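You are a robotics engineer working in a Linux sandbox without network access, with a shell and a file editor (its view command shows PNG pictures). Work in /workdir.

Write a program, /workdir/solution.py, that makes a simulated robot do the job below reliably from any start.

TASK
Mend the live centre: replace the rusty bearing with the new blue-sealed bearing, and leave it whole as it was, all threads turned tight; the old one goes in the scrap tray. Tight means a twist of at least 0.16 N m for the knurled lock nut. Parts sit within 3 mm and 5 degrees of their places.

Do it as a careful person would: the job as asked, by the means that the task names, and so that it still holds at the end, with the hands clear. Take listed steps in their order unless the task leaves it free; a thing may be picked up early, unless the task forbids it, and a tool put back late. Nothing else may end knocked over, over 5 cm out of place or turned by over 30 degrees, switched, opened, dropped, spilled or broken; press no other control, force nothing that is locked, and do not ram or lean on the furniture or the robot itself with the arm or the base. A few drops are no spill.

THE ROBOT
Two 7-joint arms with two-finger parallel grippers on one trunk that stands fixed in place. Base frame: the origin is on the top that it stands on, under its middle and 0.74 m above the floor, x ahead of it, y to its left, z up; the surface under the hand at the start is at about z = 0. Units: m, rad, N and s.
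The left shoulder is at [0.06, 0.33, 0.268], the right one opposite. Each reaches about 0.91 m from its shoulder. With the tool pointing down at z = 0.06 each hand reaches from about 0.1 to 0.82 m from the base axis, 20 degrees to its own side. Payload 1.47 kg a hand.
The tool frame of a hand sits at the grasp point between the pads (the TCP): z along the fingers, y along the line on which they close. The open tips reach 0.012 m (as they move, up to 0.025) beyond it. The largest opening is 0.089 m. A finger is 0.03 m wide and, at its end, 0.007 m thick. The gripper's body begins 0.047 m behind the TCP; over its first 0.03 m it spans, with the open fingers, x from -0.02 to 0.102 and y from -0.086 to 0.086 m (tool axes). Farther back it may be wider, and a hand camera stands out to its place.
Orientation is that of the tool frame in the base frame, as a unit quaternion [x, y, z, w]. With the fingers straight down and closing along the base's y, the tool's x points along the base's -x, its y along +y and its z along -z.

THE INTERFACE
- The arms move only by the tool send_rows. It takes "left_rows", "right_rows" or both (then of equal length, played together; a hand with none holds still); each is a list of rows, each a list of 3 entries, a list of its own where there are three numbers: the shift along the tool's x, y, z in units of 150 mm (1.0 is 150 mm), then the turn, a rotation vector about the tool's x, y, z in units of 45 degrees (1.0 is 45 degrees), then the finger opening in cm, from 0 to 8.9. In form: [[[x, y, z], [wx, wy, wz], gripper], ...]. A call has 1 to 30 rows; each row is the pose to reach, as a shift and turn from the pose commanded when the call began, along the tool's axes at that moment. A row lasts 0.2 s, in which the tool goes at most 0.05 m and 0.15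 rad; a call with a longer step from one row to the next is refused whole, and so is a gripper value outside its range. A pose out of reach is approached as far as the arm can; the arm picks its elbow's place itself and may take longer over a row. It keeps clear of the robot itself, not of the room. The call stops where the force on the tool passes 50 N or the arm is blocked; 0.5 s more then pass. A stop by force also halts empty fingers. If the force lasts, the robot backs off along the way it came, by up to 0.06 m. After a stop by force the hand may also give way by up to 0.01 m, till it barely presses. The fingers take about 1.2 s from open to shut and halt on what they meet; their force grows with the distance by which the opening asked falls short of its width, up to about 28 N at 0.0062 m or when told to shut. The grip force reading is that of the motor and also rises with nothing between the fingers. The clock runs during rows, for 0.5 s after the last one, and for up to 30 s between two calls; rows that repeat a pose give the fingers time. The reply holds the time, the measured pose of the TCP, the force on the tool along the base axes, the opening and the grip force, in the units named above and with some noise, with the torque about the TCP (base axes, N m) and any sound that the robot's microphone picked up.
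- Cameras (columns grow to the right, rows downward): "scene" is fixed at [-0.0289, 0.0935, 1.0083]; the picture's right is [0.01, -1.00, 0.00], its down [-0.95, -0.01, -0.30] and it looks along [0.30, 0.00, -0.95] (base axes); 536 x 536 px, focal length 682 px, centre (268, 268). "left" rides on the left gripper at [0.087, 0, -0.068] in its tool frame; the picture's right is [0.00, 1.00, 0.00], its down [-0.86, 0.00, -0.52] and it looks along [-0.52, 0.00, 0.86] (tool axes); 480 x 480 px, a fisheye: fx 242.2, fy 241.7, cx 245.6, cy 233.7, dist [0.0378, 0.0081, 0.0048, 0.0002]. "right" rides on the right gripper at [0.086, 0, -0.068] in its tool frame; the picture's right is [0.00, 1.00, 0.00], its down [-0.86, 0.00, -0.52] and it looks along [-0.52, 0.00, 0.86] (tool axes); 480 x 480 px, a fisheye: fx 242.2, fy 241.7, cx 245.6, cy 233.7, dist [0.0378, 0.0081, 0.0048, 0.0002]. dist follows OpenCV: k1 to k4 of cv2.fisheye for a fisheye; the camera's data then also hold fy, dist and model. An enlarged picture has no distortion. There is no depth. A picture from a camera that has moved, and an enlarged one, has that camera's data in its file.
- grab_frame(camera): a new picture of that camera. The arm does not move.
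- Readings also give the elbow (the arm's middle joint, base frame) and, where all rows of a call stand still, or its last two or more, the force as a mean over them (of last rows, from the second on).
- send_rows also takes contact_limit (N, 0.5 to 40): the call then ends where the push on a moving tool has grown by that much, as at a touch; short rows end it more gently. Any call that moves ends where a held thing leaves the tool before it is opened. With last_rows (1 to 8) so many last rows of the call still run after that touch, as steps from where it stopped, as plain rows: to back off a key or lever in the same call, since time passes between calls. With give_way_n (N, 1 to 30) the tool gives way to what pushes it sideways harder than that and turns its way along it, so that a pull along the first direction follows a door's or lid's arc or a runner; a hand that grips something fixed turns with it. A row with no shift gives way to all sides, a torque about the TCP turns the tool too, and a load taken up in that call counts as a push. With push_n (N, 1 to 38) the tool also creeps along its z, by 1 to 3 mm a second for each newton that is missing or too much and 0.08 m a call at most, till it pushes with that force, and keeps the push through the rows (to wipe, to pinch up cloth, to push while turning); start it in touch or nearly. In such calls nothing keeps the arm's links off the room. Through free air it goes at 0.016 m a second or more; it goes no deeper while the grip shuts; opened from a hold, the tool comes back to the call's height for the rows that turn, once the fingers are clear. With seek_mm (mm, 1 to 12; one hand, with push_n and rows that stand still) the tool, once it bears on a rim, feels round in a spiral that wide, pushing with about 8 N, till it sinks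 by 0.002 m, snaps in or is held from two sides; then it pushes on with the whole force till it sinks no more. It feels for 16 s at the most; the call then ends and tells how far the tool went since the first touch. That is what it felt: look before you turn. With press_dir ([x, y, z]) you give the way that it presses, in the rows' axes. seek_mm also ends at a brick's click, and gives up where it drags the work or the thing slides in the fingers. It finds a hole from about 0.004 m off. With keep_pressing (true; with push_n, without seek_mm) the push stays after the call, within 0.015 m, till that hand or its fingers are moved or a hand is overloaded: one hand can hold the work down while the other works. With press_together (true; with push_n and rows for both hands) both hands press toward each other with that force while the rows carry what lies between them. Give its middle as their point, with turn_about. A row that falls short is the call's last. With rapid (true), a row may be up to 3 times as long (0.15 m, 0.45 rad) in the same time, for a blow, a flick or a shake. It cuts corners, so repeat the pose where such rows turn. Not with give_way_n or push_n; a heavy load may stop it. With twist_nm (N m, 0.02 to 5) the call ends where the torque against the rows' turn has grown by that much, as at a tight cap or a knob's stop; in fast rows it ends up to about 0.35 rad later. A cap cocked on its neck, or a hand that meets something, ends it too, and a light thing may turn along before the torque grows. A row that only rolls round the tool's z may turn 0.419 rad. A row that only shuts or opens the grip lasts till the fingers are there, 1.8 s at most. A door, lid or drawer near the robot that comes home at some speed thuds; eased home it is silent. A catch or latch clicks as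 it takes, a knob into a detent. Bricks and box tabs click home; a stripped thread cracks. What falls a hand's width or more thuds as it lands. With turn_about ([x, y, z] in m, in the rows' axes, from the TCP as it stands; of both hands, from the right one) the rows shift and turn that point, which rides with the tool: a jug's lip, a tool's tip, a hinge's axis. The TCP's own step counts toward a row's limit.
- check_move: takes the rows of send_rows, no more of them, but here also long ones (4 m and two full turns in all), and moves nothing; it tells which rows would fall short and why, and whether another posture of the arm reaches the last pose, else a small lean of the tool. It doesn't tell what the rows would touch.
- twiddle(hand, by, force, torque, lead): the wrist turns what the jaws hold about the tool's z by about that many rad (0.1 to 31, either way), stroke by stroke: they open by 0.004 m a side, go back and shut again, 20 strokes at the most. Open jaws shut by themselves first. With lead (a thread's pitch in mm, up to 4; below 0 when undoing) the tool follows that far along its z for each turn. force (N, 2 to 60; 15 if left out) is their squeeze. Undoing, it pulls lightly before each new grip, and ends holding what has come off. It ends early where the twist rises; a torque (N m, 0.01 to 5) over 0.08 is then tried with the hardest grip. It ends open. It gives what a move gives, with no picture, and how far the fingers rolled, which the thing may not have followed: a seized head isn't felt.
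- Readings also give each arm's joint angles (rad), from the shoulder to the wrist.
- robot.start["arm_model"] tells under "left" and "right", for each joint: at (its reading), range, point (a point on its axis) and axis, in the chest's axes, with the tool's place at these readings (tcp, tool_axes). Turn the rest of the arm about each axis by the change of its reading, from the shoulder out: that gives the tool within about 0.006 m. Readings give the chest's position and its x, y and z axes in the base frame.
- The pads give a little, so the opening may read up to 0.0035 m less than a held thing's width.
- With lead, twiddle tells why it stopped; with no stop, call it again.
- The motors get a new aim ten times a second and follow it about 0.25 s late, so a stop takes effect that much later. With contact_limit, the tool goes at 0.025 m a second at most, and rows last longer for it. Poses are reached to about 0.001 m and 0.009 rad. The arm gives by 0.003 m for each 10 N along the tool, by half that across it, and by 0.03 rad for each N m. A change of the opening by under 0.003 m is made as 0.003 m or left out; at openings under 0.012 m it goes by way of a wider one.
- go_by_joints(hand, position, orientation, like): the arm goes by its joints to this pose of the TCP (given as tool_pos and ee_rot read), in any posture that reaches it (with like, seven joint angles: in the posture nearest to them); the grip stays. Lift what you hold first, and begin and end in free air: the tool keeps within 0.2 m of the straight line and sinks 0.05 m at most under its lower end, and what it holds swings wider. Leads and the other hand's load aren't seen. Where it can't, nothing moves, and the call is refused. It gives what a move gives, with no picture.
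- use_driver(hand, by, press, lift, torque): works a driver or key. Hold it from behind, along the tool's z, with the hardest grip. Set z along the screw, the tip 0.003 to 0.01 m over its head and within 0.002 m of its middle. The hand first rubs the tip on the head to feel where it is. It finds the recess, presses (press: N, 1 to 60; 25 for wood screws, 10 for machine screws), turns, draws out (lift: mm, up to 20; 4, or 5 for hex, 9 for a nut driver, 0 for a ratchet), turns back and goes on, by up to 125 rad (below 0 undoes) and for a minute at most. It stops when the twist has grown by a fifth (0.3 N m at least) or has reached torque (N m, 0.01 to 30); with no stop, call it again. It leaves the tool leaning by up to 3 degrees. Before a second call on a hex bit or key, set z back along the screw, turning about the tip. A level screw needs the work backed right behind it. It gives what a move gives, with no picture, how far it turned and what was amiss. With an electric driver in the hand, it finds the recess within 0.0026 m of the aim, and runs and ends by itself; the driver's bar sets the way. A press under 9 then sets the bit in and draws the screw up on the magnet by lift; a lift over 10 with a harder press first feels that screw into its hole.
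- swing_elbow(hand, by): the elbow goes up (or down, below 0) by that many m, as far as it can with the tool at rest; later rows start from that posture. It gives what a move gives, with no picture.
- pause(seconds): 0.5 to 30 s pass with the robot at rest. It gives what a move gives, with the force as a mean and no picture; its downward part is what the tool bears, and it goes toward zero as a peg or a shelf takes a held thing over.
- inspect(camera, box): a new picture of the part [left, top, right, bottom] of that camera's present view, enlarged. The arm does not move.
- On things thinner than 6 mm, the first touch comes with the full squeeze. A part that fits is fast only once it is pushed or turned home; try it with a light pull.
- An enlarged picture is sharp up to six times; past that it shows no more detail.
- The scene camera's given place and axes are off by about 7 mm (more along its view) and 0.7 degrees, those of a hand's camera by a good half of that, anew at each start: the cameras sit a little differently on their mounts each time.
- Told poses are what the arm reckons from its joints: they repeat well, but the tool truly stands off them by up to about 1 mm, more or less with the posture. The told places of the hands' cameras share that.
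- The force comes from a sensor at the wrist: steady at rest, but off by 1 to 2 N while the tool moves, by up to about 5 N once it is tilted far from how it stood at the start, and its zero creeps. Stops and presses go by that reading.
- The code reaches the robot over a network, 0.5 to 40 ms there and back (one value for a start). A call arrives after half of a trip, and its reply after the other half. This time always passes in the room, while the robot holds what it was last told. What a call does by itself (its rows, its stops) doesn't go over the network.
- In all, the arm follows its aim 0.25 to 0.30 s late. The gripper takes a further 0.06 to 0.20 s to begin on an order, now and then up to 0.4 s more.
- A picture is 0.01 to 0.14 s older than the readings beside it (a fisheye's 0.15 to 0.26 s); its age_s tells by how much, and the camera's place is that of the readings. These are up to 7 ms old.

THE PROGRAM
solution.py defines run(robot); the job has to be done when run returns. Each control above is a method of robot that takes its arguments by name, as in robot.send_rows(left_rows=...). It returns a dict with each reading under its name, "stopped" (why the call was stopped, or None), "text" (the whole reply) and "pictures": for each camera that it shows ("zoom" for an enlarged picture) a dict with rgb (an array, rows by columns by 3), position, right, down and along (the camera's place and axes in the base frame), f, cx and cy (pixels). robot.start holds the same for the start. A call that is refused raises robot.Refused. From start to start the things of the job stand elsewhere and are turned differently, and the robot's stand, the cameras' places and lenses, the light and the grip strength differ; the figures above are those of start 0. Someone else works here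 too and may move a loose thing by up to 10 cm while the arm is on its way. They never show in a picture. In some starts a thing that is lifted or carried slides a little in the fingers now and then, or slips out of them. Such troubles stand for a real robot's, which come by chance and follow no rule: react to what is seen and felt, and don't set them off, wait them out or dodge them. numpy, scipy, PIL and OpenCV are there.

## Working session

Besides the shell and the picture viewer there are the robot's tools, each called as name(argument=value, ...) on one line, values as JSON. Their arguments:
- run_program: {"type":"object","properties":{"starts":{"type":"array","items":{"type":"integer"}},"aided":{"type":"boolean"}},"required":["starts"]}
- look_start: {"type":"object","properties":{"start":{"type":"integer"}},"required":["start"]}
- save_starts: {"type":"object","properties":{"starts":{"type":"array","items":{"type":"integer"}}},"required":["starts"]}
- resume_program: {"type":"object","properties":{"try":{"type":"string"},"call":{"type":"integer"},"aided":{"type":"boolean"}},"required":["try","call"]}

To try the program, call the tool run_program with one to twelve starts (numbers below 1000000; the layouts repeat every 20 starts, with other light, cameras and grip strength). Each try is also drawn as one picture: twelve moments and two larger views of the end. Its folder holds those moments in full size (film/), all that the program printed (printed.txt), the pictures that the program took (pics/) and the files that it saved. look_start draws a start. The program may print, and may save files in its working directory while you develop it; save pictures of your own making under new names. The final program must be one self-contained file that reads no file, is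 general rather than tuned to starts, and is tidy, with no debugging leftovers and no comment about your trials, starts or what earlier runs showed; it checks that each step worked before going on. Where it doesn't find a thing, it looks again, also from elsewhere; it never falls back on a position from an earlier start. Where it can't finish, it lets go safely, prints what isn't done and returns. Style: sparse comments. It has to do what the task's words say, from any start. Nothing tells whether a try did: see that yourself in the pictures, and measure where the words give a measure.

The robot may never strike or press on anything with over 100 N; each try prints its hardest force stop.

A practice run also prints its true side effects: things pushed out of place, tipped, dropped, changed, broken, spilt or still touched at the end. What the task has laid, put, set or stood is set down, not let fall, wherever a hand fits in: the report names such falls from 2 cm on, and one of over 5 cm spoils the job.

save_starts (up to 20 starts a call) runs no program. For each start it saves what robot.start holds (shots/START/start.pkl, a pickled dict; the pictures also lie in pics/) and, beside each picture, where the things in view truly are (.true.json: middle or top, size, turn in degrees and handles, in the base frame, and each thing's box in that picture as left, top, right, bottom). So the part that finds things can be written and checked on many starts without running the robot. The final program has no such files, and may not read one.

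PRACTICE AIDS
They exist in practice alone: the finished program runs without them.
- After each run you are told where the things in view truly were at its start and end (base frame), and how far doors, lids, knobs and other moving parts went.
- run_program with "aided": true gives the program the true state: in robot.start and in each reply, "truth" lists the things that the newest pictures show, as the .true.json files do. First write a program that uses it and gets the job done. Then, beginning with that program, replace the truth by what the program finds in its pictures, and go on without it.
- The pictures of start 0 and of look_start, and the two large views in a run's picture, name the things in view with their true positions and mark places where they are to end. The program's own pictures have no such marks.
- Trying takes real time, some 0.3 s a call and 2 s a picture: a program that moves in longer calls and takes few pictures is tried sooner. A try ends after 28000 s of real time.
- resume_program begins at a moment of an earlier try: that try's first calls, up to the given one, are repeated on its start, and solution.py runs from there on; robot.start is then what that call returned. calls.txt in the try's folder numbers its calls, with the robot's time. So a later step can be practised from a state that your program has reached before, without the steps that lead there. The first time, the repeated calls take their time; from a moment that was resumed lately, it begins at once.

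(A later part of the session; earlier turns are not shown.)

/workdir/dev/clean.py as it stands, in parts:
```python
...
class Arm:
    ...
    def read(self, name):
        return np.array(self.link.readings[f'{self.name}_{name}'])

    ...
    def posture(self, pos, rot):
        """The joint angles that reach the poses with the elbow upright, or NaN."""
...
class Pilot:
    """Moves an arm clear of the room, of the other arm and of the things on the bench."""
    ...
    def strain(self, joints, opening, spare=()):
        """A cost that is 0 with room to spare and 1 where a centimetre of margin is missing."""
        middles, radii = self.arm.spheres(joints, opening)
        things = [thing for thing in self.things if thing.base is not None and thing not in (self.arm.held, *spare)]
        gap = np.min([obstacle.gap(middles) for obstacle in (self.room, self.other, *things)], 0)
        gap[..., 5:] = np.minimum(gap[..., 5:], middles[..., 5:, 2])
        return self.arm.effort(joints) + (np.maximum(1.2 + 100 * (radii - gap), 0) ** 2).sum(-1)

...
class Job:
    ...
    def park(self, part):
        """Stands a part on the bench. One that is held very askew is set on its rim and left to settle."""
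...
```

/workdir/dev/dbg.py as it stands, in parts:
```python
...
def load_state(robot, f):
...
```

View /workdir/dev/o.png

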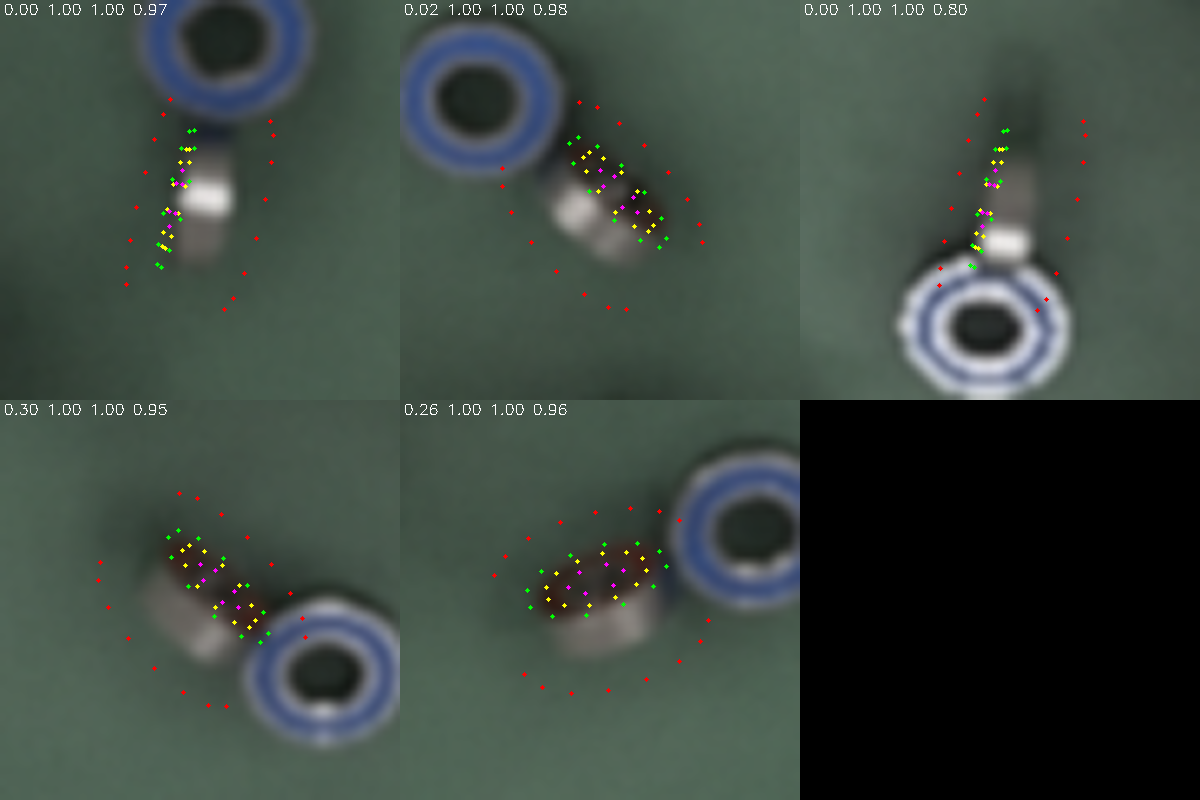

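```bash
cd /workdir; tail -n +1030 runs/023_start74/log.txt | grep -v "score\|share\|search" | cut -c1-330 | awk '!s[substr($0,1,60)]++' | head -50; echo ...; sed -n 560,760p runs/023_start74/log.txt | grep -v "score\|share\|search\|w=0.023" | cut -c1-190 | grep -v "send" | head -90
```

```text
>> park lock nut t=1302 #894
      REFUSED go_by_joints it found no way there; nothing moved
      #895 1303.7 go_b p=[0.0444, 0.1032, 0.1703] yaw=-23 tilt=22.9 F=[-0.1, -0.1, -0.7] Tz=0.000 w=0.0300  
      #896 1304.7 go_b p=[0.0446, 0.1033, 0.2] yaw=-23 tilt=22.9 F=[0.1, 0.4, -0.9] Tz=-0.020 w=0.0300  
Trying again: the hand cannot get there.
>> recover lock nut t=1305 #896
>> fit_on lock nut t=1305 #896
>> park lock nut t=1305 #896
Giving up: the lock nut could not be handled. Not done: fit the lock nut; fit the cone head.
      #897 1314.0 send30 p=[0.0438, 0.1036, 0.1105] yaw=-23 tilt=22.9 F=[-0.1, 0.2, -0.8] Tz=0.000 w=0.0300 {'contact_limit': 4} 
      #898 1320.4 send30 p=[0.044, 0.104, 0.0313] yaw=-23 tilt=23.0 F=[0.0, -0.3, 0.3] Tz=-0.010 w=0.0300 {'contact_limit': 4} stopped in row 29 (right hand): the force on the tool change
      #899 1321.8 send2 p=[0.044, 0.1031, 0.0311] yaw=-23 tilt=23.0 F=[0.0, 0.3, -0.2] Tz=-0.010 w=0.0440  
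      #900 1323.9 send8 p=[0.0052, 0.1192, 0.1313] yaw=-23 tilt=23.0 F=[0.1, 0.2, -0.6] Tz=-0.020 w=0.0440  
      #901 1325.7 send6 p=[-0.0267, 0.1323, 0.2128] yaw=-23 tilt=23.0 F=[0.1, 0.2, -0.5] Tz=-0.020 w=0.0440  
...
      #527 778.9 go_b p=[-0.0141, 0.0749, 0.3005] yaw=180 tilt=0.1 F=[-0.6, 0.0, -0.1] Tz=0.010 w=0.0244  
      REFUSED go_by_joints it found no way there; nothing moved
      #529 783.1 go_b p=[0.1861, 0.0752, 0.3003] yaw=0 tilt=0.1 F=[-0.6, 0.3, -0.3] Tz=0.000 w=0.0244  
      #531 785.5 go_b p=[0.1363, -0.0114, 0.2993] yaw=-60 tilt=0.1 F=[-0.4, 0.1, -0.1] Tz=0.000 w=0.0244  
      #533 787.9 go_b p=[0.1189, 0.0482, 0.2202] yaw=-60 tilt=0.1 F=[-0.4, 0.1, -0.2] Tz=0.010 w=0.0244  
      #536 793.5 go_b p=[0.0091, 0.111, 0.2203] yaw=-180 tilt=0.1 F=[-0.5, 0.2, -0.3] Tz=0.010 w=0.0244  
      #539 795.0 go_b p=[0.0092, 0.1113, 0.3304] yaw=-180 tilt=0.3 F=[-0.5, 0.0, 0.0] Tz=0.000 w=0.0244  
      #540 797.0 go_b p=[0.0459, 0.0475, 0.3296] yaw=-120 tilt=0.0 F=[-0.4, 0.0, 0.0] Tz=0.000 w=0.0244  
      #541 798.1 go_b p=[0.0455, 0.0481, 0.2204] yaw=-120 tilt=0.0 F=[-0.3, 0.2, -0.4] Tz=0.010 w=0.0244  
      #544 799.7 go_b p=[0.0451, 0.0475, 0.3304] yaw=-120 tilt=0.1 F=[-0.3, 0.3, -0.3] Tz=0.020 w=0.0244  
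      #545 804.1 go_b p=[0.217, 0.1844, 0.3305] yaw=28 tilt=0.2 F=[-0.5, 0.1, -0.2] Tz=0.010 w=0.0244  
      #548 806.4 go_b p=[0.2129, 0.0319, 0.3298] yaw=-31 tilt=0.4 F=[-0.5, 0.2, -0.1] Tz=0.000 w=0.0244  
   examine blue bearing True [0.0823 0.1113 0.021 ] est [0.0855 0.1164 0.0232] true [0.082, 0.112, 0.021] tilt 90 z [-0.006, 0.049] @806 err [ 0.5 -0.8  2.2] [-0.5031 -0.8642  0.0017]
The hunt ends: blue bearing at [0.082 0.111 0.023] tilt 90 true ([0.082, 0.112, 0.021], 90)
>> fit_on blue bearing t=806 #550
>> pick_up blue bearing t=806 #550
      #552 810.5 go_b p=[0.0643, 0.0809, 0.2] yaw=60 tilt=11.5 F=[-0.4, 0.4, -0.2] Tz=-0.010 w=0.0664  
      #553 811.4 go_b p=[0.0649, 0.0807, 0.1464] yaw=60 tilt=11.3 F=[-0.4, 0.3, -0.3] Tz=0.000 w=0.0664  
   hover right [0.0648 0.0809 0.1468] strain 3.88 q [ 1.536 -0.182  0.058  2.543 -0.159  0.618  0.672]
>> park blue bearing t=821 #558
      #559 822.1 go_b p=[0.0648, 0.0814, 0.2004] yaw=60 tilt=11.3 F=[-0.2, 0.2, -1.1] Tz=0.000 w=0.0420  
      REFUSED go_by_joints it found no way there; nothing moved
      #560 823.0 go_b p=[0.0646, 0.081, 0.1698] yaw=60 tilt=11.4 F=[-0.4, 0.2, -0.7] Tz=0.000 w=0.0420  
      REFUSED go_by_joints it found no way there; nothing moved
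      REFUSED go_by_joints it found no way there; nothing moved
      REFUSED go_by_joints it found no way there; nothing moved
      #561 824.0 go_b p=[0.0646, 0.081, 0.2005] yaw=60 tilt=11.4 F=[-0.2, 0.3, -0.7] Tz=-0.010 w=0.0420  
      REFUSED go_by_joints it found no way there; nothing moved
      REFUSED go_by_joints it found no way there; nothing moved
      #562 825.2 go_b p=[0.0646, 0.0813, 0.33] yaw=60 tilt=11.3 F=[-0.3, 0.4, -0.9] Tz=0.000 w=0.0420  
      REFUSED go_by_joints it found no way there; nothing moved
      #563 826.3 go_b p=[0.0651, 0.0809, 0.4199] yaw=60 tilt=11.3 F=[-0.3, 0.5, -0.8] Tz=-0.010 w=0.0420  
      REFUSED go_by_joints it found no way there; nothing moved
      REFUSED go_by_joints it found no way there; nothing moved
      REFUSED go_by_joints it found no way there; nothing moved
      REFUSED go_by_joints it found no way there; nothing moved
      #564 831.3 go_b p=[0.3047, -0.451, 0.1701] yaw=112 tilt=61.3 F=[-0.1, 0.7, -0.7] Tz=0.030 w=0.0420  
      #565 832.3 go_b p=[0.3056, -0.4506, 0.0783] yaw=113 tilt=61.3 F=[-0.3, 0.5, -0.4] Tz=-0.010 w=0.0420  
   hover right [ 0.305  -0.451   0.0786] strain 0.88 q [-0.771  0.44  -0.005  2.142  0.354  1.595 -2.934]
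   PEEK  blue bearing true-expected (tool axes, mm) [230.2   7.1 542.6] tilt 90 z [-0.006, 0.049] @806
>> pick_up blue bearing t=840 #571
      #573 845.1 go_b p=[0.2842, -0.3428, 0.1372] yaw=0 tilt=11.5 F=[-0.5, -0.2, -0.4] Tz=0.000 w=0.0659  
   hover right [ 0.2842 -0.3427  0.1375] strain 0.09 q [-0.049 -0.592  0.     2.815 -0.009  1.121 -0.045]
   confirm blue bearing True est [ 0.2637 -0.3477  0.    ] true [0.082, 0.112, 0.021] tilt 90 z [-0.006, 0.049] @806 err [ 181.7 -459.7  -15. ]
      #577 846.3 go_b p=[0.2883, -0.3477, 0.1383] yaw=0 tilt=11.5 F=[-0.5, 0.0, -0.3] Tz=0.010 w=0.0659  
   hover right [ 0.2878 -0.3477  0.1375] strain 0.00 q [-0.058 -0.574 -0.01   2.801 -0.017  1.117 -0.056]
Trying again: the blue bearing could not be taken from straight above.
>> recover blue bearing t=854 #582
>> fit_on blue bearing t=854 #582
>> park blue bearing t=854 #582
      #583 855.0 go_b p=[0.2877, -0.3477, 0.2495] yaw=0 tilt=11.6 F=[-0.4, 0.2, -1.1] Tz=0.010 w=0.0416  
The test lets the blue bearing fall at 4 of 22 [ 0.219 -0.215  0.25 ]
      SOUND heard: thud
Trying again: the blue bearing has slipped out.
>> recover blue bearing t=859 #585
   hover right [ 0.1415 -0.0563  0.1495] strain 0.00 q [ 1.248 -0.55   0.037  2.78   0.021  0.911  1.66 ]
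   felt blue bearing False -6.4 mm over its seat
>> hunt blue bearing t=872 #591
   examine blue bearing True [ 0.2009 -0.1693  0.006 ] est [ 0.2011 -0.1691  0.    ] true [0.201, -0.169, 0.006] tilt 0 z [0.0, 0.012] @876 err [ 0.1 -0.1  0. ] [0. 0. 1.]
The hunt ends: blue bearing at [ 0.201 -0.169  0.006] tilt 0 true ([0.201, -0.169, 0.006], 0)
>> fit_on blue bearing t=896 #618
>> pick_up blue bearing t=896 #618
      #620 900.2 go_b p=[0.1265, -0.1383, 0.1152] yaw=-23 tilt=40.1 F=[0.3, 0.2, 0.1] Tz=-0.010 w=0.0664  
   hover right [ 0.1269 -0.1383  0.1147] strain 0.28 q [ 1.758 -0.45   0.077  2.885 -0.55   1.22   2.545]
   confirm blue bearing True est [ 0.2009 -0.1689  0.    ] true [0.201, -0.169, 0.006] tilt 0 z [0.0, 0.012] @900 err [-0.1  0.1  0. ]
   hover right [ 0.1266 -0.1382  0.1147] strain 0.27 q [ 1.754 -0.452  0.075  2.887 -0.55   1.22   2.541]
>> park blue bearing t=909 #629
      #630 910.7 go_b p=[0.127, -0.1381, 0.3298] yaw=-22 tilt=40.2 F=[0.3, 0.1, -0.9] Tz=-0.010 w=0.0420  
      REFUSED go_by_joints it found no way there; nothing moved
      #631 911.8 go_b p=[0.1267, -0.1382, 0.4196] yaw=-22 tilt=40.1 F=[0.4, -0.1, -0.9] Tz=0.000 w=0.0420  
      REFUSED go_by_joints it found no way there; nothing moved
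      REFUSED go_by_joints it found no way there; nothing moved
      REFUSED go_by_joints it found no way there; nothing moved
      REFUSED go_by_joints it found no way there; nothing moved
      REFUSED go_by_joints it found no way there; nothing moved
      REFUSED go_by_joints it found no way there; nothing moved
      REFUSED go_by_joints it found no way there; nothing moved
      REFUSED go_by_joints it found no way there; nothing moved
      REFUSED go_by_joints it found no way there; nothing moved
      REFUSED go_by_joints it found no way there; nothing moved
      REFUSED go_by_joints it found no way there; nothing moved
      REFUSED go_by_joints it found no way there; nothing moved
      REFUSED go_by_joints it found no way there; nothing moved
      REFUSED go_by_joints it found no way there; nothing moved
      REFUSED go_by_joints it found no way there; nothing moved
      REFUSED go_by_joints it found no way there; nothing moved
      REFUSED go_by_joints it found no way there; nothing moved
      REFUSED go_by_joints it found no way there; nothing moved
      #632 914.0 go_b p=[-0.1145, -0.1293, 0.42] yaw=0 tilt=40.2 F=[0.4, 0.3, -0.8] Tz=-0.010 w=0.0420  
      #633 915.7 go_b p=[-0.1146, -0.1289, 0.1146] yaw=-0 tilt=40.2 F=[0.4, 0.3, -0.7] Tz=-0.010 w=0.0420  
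```

View /workdir/runs/023_start74/film.png

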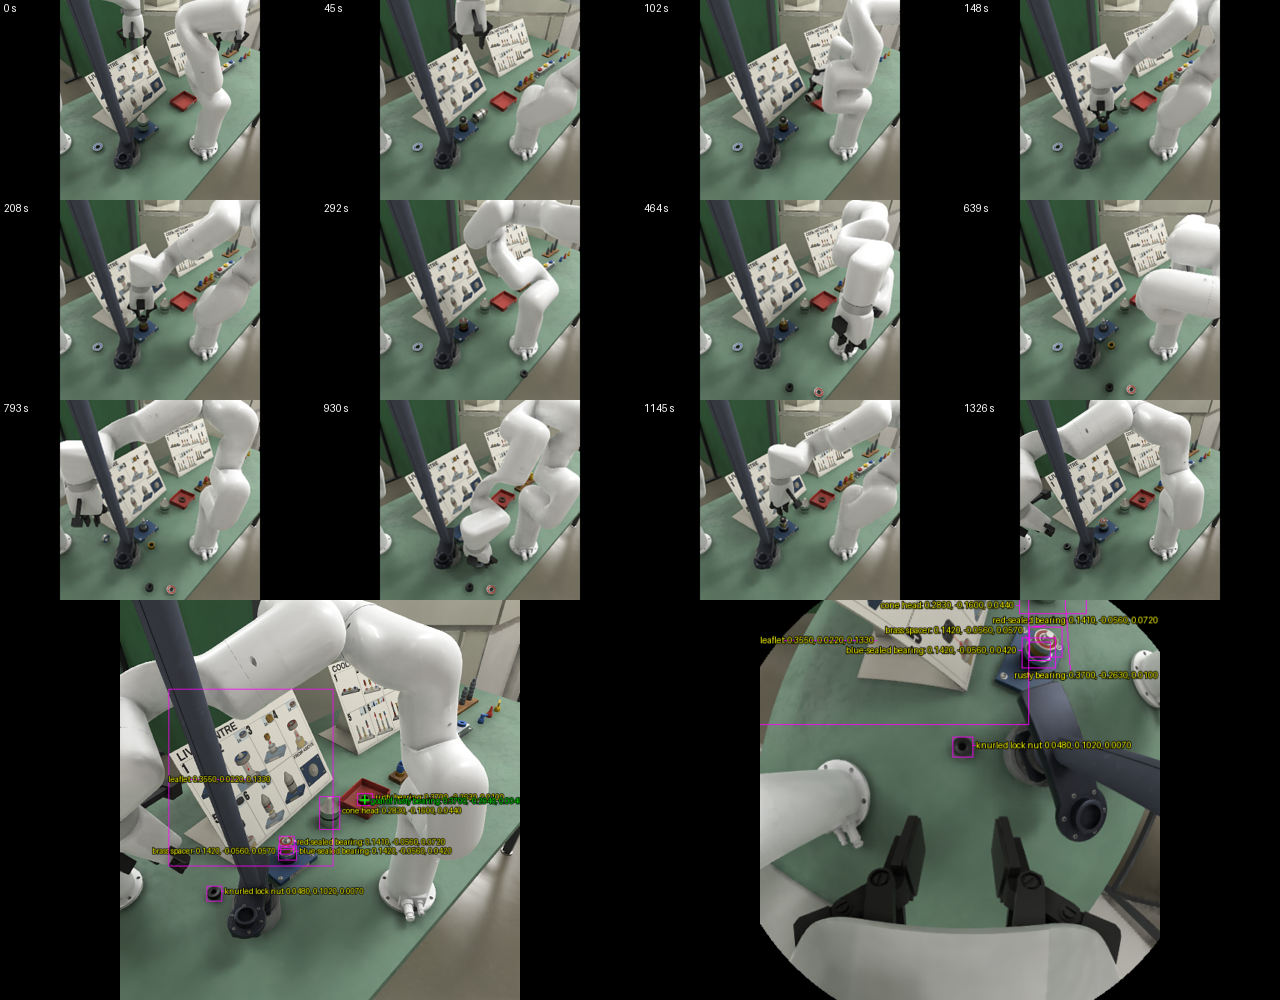

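```bash
cd /workdir; ls runs/023_start74/state_*; cat > dev/t21.py <<'E'
import sys,os
sys.path.insert(0,'/workdir'); os.chdir('/tmp')
exec(open('/workdir/dev/clean.py').read()+open('/workdir/dev/dbg.py').read())
print=_print
class R:
    start={}
    Refused=Exception
j=load_state(R(),'/workdir/runs/%s/state_%s.pkl'%tuple(sys.argv[1:3]))
arm=j.arm
print('at',arm.pos,arm.read('joint angles'),arm.held and arm.held.name,[ (t.name,t.base) for t in j.things])
def hover(self, places, rots, lift, opening, extra=0.0, spare=()):
    behind = places - lift * rots[:, :, 2]
    joints = arm.posture(behind, rots)
    cost = self.cost(places, rots, opening, spare) + self.strain(joints, opening, spare) + extra
    cost = cost + 0.05 * np.nan_to_num(abs(joints - arm.read('joint angles')).max(-1))
    for b in np.argsort(cost)[:14]: print('%.2f'%cost[b],places[b],behind[b],joints[b].round(2))
    sys.exit()
Pilot.hover=hover
j.park(arm.held)
E
python3 dev/t21.py 023_start74 894; python3 dev/t21.py 023_start74 629;  python3 dev/t21.py 023_start74 558
```

```text
runs/023_start74/state_128.pkl
runs/023_start74/state_167.pkl
runs/023_start74/state_17.pkl
runs/023_start74/state_208.pkl
runs/023_start74/state_23.pkl
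runs/023_start74/state_235.pkl
runs/023_start74/state_242.pkl
runs/023_start74/state_251.pkl
runs/023_start74/state_285.pkl
runs/023_start74/state_298.pkl
runs/023_start74/state_305.pkl
runs/023_start74/state_314.pkl
runs/023_start74/state_321.pkl
runs/023_start74/state_328.pkl
runs/023_start74/state_369.pkl
runs/023_start74/state_380.pkl
runs/023_start74/state_419.pkl
runs/023_start74/state_432.pkl
runs/023_start74/state_446.pkl
runs/023_start74/state_483.pkl
runs/023_start74/state_495.pkl
runs/023_start74/state_550.pkl
runs/023_start74/state_558.pkl
runs/023_start74/state_57.pkl
runs/023_start74/state_582.pkl
runs/023_start74/state_618.pkl
runs/023_start74/state_629.pkl
runs/023_start74/state_65.pkl
runs/023_start74/state_650.pkl
runs/023_start74/state_653.pkl
runs/023_start74/state_685.pkl
runs/023_start74/state_696.pkl
runs/023_start74/state_72.pkl
runs/023_start74/state_731.pkl
runs/023_start74/state_746.pkl
runs/023_start74/state_760.pkl
runs/023_start74/state_775.pkl
runs/023_start74/state_791.pkl
runs/023_start74/state_800.pkl
runs/023_start74/state_834.pkl
runs/023_start74/state_843.pkl
runs/023_start74/state_883.pkl
runs/023_start74/state_894.pkl
runs/023_start74/state_896.pkl
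at [0.0443 0.1034 0.1345] [ 1.684  0.166  0.084  2.117 -0.384  1.122  2.379] lock nut [('plate', array([ 0.1415, -0.0563,  0.    ])), ('scrap tray', array([ 0.3702, -0.2636,  0.    ])), ('spindle', array([ 0.1415, -0.0563,  0.    ])), ('cone head', array([ 0.2679, -0.154 ,  0.    ])), ('lock nut', array([0.0883, 0.0852, 0.    ])), ('red bearing', array([ 0.1415, -0.0563,  0.066 ])), ('spacer', array([ 0.1415, -0.0563,  0.048 ])), ('rusty bearing', array([ 0.3702, -0.2635,  0.004 ])), ('blue bearing', array([ 0.1415, -0.0563,  0.036 ]))]
>> park lock nut t=1302 #894
2.87 [-0.007   0.1405  0.0314] [0.0333 0.1238 0.1345] [ 1.5   0.02  0.    2.36  0.59  0.72 -1.69]
2.90 [0.0601 0.1441 0.0314] [0.091  0.1133 0.1345] [ 1.41 -0.06 -0.    2.48  0.62  0.57 -1.45]
2.90 [-0.1401 -0.0929  0.0314] [-0.1837 -0.0929  0.1345] [ 2.51 -0.05 -0.    2.36 -0.25  1.17  2.65]
2.91 [-0.1398 -0.0944  0.0314] [-0.1801 -0.1111  0.1345] [ 2.6  -0.16 -0.    2.5  -0.36  1.08  2.43]
2.91 [-0.1376 -0.0965  0.0314] [-0.1543 -0.1368  0.1345] [ 2.65 -0.53 -0.    2.85 -0.54  0.85  1.84]
2.91 [-0.1389 -0.0957  0.0314] [-0.1698 -0.1265  0.1345] [ 2.66 -0.33 -0.    2.67 -0.47  0.97  2.17]
2.93 [0.0113 0.1167 0.0314] [0.0515 0.1    0.1345] [ 1.45 -0.04 -0.    2.43  0.59  0.74 -1.74]
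2.95 [0.0116 0.1182 0.0314] [0.0552 0.1182 0.1345] [ 1.42  0.1   0.    2.22  0.5   0.94 -2.05]
2.95 [0.0651 0.1208 0.0314] [0.0248 0.1375 0.1345] [ 1.79  0.28  0.    1.97 -0.35  1.16  2.37]
3.00 [-0.1361 -0.0969  0.0314] [-0.1361 -0.1405  0.1345] [ 2.57 -0.78 -0.    3.04 -0.52  0.72  1.36]
3.14 [-0.1699 -0.0968  0.0314] [-0.2135 -0.0968  0.1345] [ 2.56  0.02  0.    2.28 -0.23  1.19  2.69]
3.15 [-0.1659 -0.1008  0.0314] [-0.1659 -0.1444  0.1345] [ 2.64 -0.64 -0.    2.96 -0.56  0.7   1.47]
3.15 [-0.1696 -0.0983  0.0314] [-0.2098 -0.115   0.1345] [ 2.65 -0.09 -0.    2.42 -0.34  1.1   2.46]
3.15 [-0.1687 -0.0996  0.0314] [-0.1995 -0.1304  0.1345] [ 2.71 -0.23 -0.    2.59 -0.45  0.99  2.21]
at [ 0.1266 -0.1382  0.1147] [ 1.733 -0.445  0.098  2.883 -0.541  1.215  2.532] blue bearing [('plate', array([ 0.1415, -0.0563,  0.    ])), ('scrap tray', array([ 0.3702, -0.2636,  0.    ])), ('spindle', array([ 0.1415, -0.0563,  0.    ])), ('cone head', array([ 0.2679, -0.154 ,  0.    ])), ('lock nut', array([-0.1361, -0.0929,  0.    ])), ('red bearing', array([-0.1449, -0.1749,  0.    ])), ('spacer', array([ 0.0491, -0.0946,  0.    ])), ('rusty bearing', array([ 0.3702, -0.2635,  0.004 ])), ('blue bearing', array([ 0.2009, -0.1689,  0.    ]))]
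>> park blue bearing t=909 #629
2.93 [-0.0049  0.1362  0.0291] [0.0461 0.0852 0.1147] [ 1.46 -0.11 -0.    2.65  1.36  0.54 -2.09]
4.77 [-0.0031  0.1389  0.0291] [0.0636 0.1113 0.1147] [ 1.3   0.09  0.    2.39  1.    0.86 -2.21]
5.78 [-0.0232  0.16    0.0291] [0.0279 0.109  0.1147] [ 1.53 -0.04 -0.    2.57  1.4   0.5  -2.07]
7.11 [0.0604 0.1394 0.0291] [0.0881 0.0727 0.1147] [ 1.51 -0.18 -0.    2.71  1.71  0.29 -2.08]
7.53 [-0.0214  0.1627  0.0291] [0.0453 0.1351 0.1147] [ 1.36  0.14  0.    2.33  1.02  0.84 -2.17]
9.85 [0.0152 0.1151 0.0291] [0.0818 0.0875 0.1147] [ 1.23  0.04  0.    2.44  0.97  0.89 -2.25]
10.63 [-0.0542 -0.1374  0.0291] [ 0.0125 -0.1097  0.1147] [ 1.28 -0.31 -0.    2.77  0.56  1.23 -2.6 ]
10.97 [-0.0423 -0.129   0.0291] [-0.1144 -0.129   0.1147] [ 2.58 -0.01 -0.    2.45 -0.36  1.33  2.78]
11.00 [-0.0694 -0.1374  0.0291] [-0.136  -0.1097  0.1147] [ 2.45  0.15  0.    2.25 -0.19  1.43  2.94]
11.06 [-0.0414  0.1838  0.0291] [0.0096 0.1328 0.1147] [ 1.59  0.02  0.    2.5   1.42  0.47 -2.04]
11.07 [-0.0416 -0.1322  0.0291] [-0.1083 -0.1598  0.1147] [ 2.78 -0.19 -0.    2.65 -0.48  1.26  2.67]
11.10 [-0.0416 -0.1259  0.0291] [-0.1083 -0.0983  0.1147] [ 2.39  0.11  0.    2.3  -0.23  1.4   2.9 ]
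11.34 [-0.0265 -0.1259  0.0291] [ 0.0402 -0.0983  0.1147] [ 1.2  -0.24 -0.    2.7   0.51  1.25 -2.65]
12.23 [-0.0396  0.1865  0.0291] [0.027  0.1589 0.1147] [ 1.41  0.19  0.    2.26  1.04  0.81 -2.13]
at [0.0648 0.0809 0.1468] [ 1.487 -0.183  0.108  2.543 -0.143  0.616  0.661] blue bearing [('plate', array([ 0.1415, -0.0563,  0.    ])), ('scrap tray', array([ 0.3702, -0.2636,  0.    ])), ('spindle', array([ 0.1415, -0.0563,  0.    ])), ('cone head', array([ 0.2679, -0.154 ,  0.    ])), ('lock nut', array([-0.1361, -0.0929,  0.    ])), ('red bearing', array([-0.1449, -0.1749,  0.    ])), ('spacer', array([ 0.0491, -0.0946,  0.    ])), ('rusty bearing', array([ 0.3702, -0.2635,  0.004 ])), ('blue bearing', array([0.0855, 0.1164, 0.0232]))]
>> park blue bearing t=821 #558
9.89 [-0.0281  0.1348  0.0251] [-0.119   0.0972  0.0786] [ 2.38  0.56  0.    1.96 -0.95  1.39  2.57]
13.64 [-0.0464  0.1586  0.0251] [-0.1373  0.121   0.0786] [ 2.38  0.64  0.    1.83 -0.95  1.41  2.53]
19.74 [-0.0606  0.1763  0.0251] [-0.1301  0.1067  0.0786] [ 2.39  0.42  0.    2.21 -1.29  1.15  2.58]
23.31 [-0.0113  0.1182  0.0251] [-0.1097  0.1182  0.0786] [ 2.29  0.78  0.    1.57 -0.73  1.64  2.58]
24.32 [-0.0646  0.1824  0.0251] [-0.1555  0.1448  0.0786] [ 2.37  0.72  0.    1.7  -0.95  1.44  2.48]
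28.22 [ 0.2673 -0.3601  0.0251] [ 0.305  -0.451   0.0786] [-0.78  0.44  0.    2.14  0.35  1.6  -2.93]
28.27 [ 0.2601 -0.3616  0.0251] [ 0.2601 -0.4599  0.0786] [-1.04  0.3   0.    2.37  0.46  1.49 -2.91]
28.88 [-0.0339  0.1763  0.0251] [0.0357 0.1067 0.0786] [ 1.29  0.17  0.    2.6   1.85  0.93 -2.73]
29.18 [ 0.2559 -0.3324  0.0251] [ 0.2935 -0.4233  0.0786] [-0.75  0.38  0.    2.25  0.38  1.55 -2.93]
29.42 [ 0.2734 -0.356   0.0251] [ 0.343  -0.4256  0.0786] [-0.52  0.55  0.    1.95  0.23  1.7  -2.98]
29.61 [ 0.2486 -0.3338  0.0251] [ 0.2486 -0.4322  0.0786] [-1.03  0.23  0.    2.48  0.48  1.45 -2.92]
30.38 [ 0.262  -0.3283  0.0251] [ 0.3315 -0.3979  0.0786] [-0.48  0.49  0.    2.05  0.27  1.65 -2.97]
33.25 [-0.0515 -0.1218  0.0251] [-0.1424 -0.0842  0.0786] [ 2.46  0.59  0.    1.87 -0.25  1.72  2.96]
34.37 [-0.0423  0.1525  0.0251] [-0.1119  0.0829  0.0786] [ 2.4   0.36  0.    2.31 -1.3   1.15  2.62]
```

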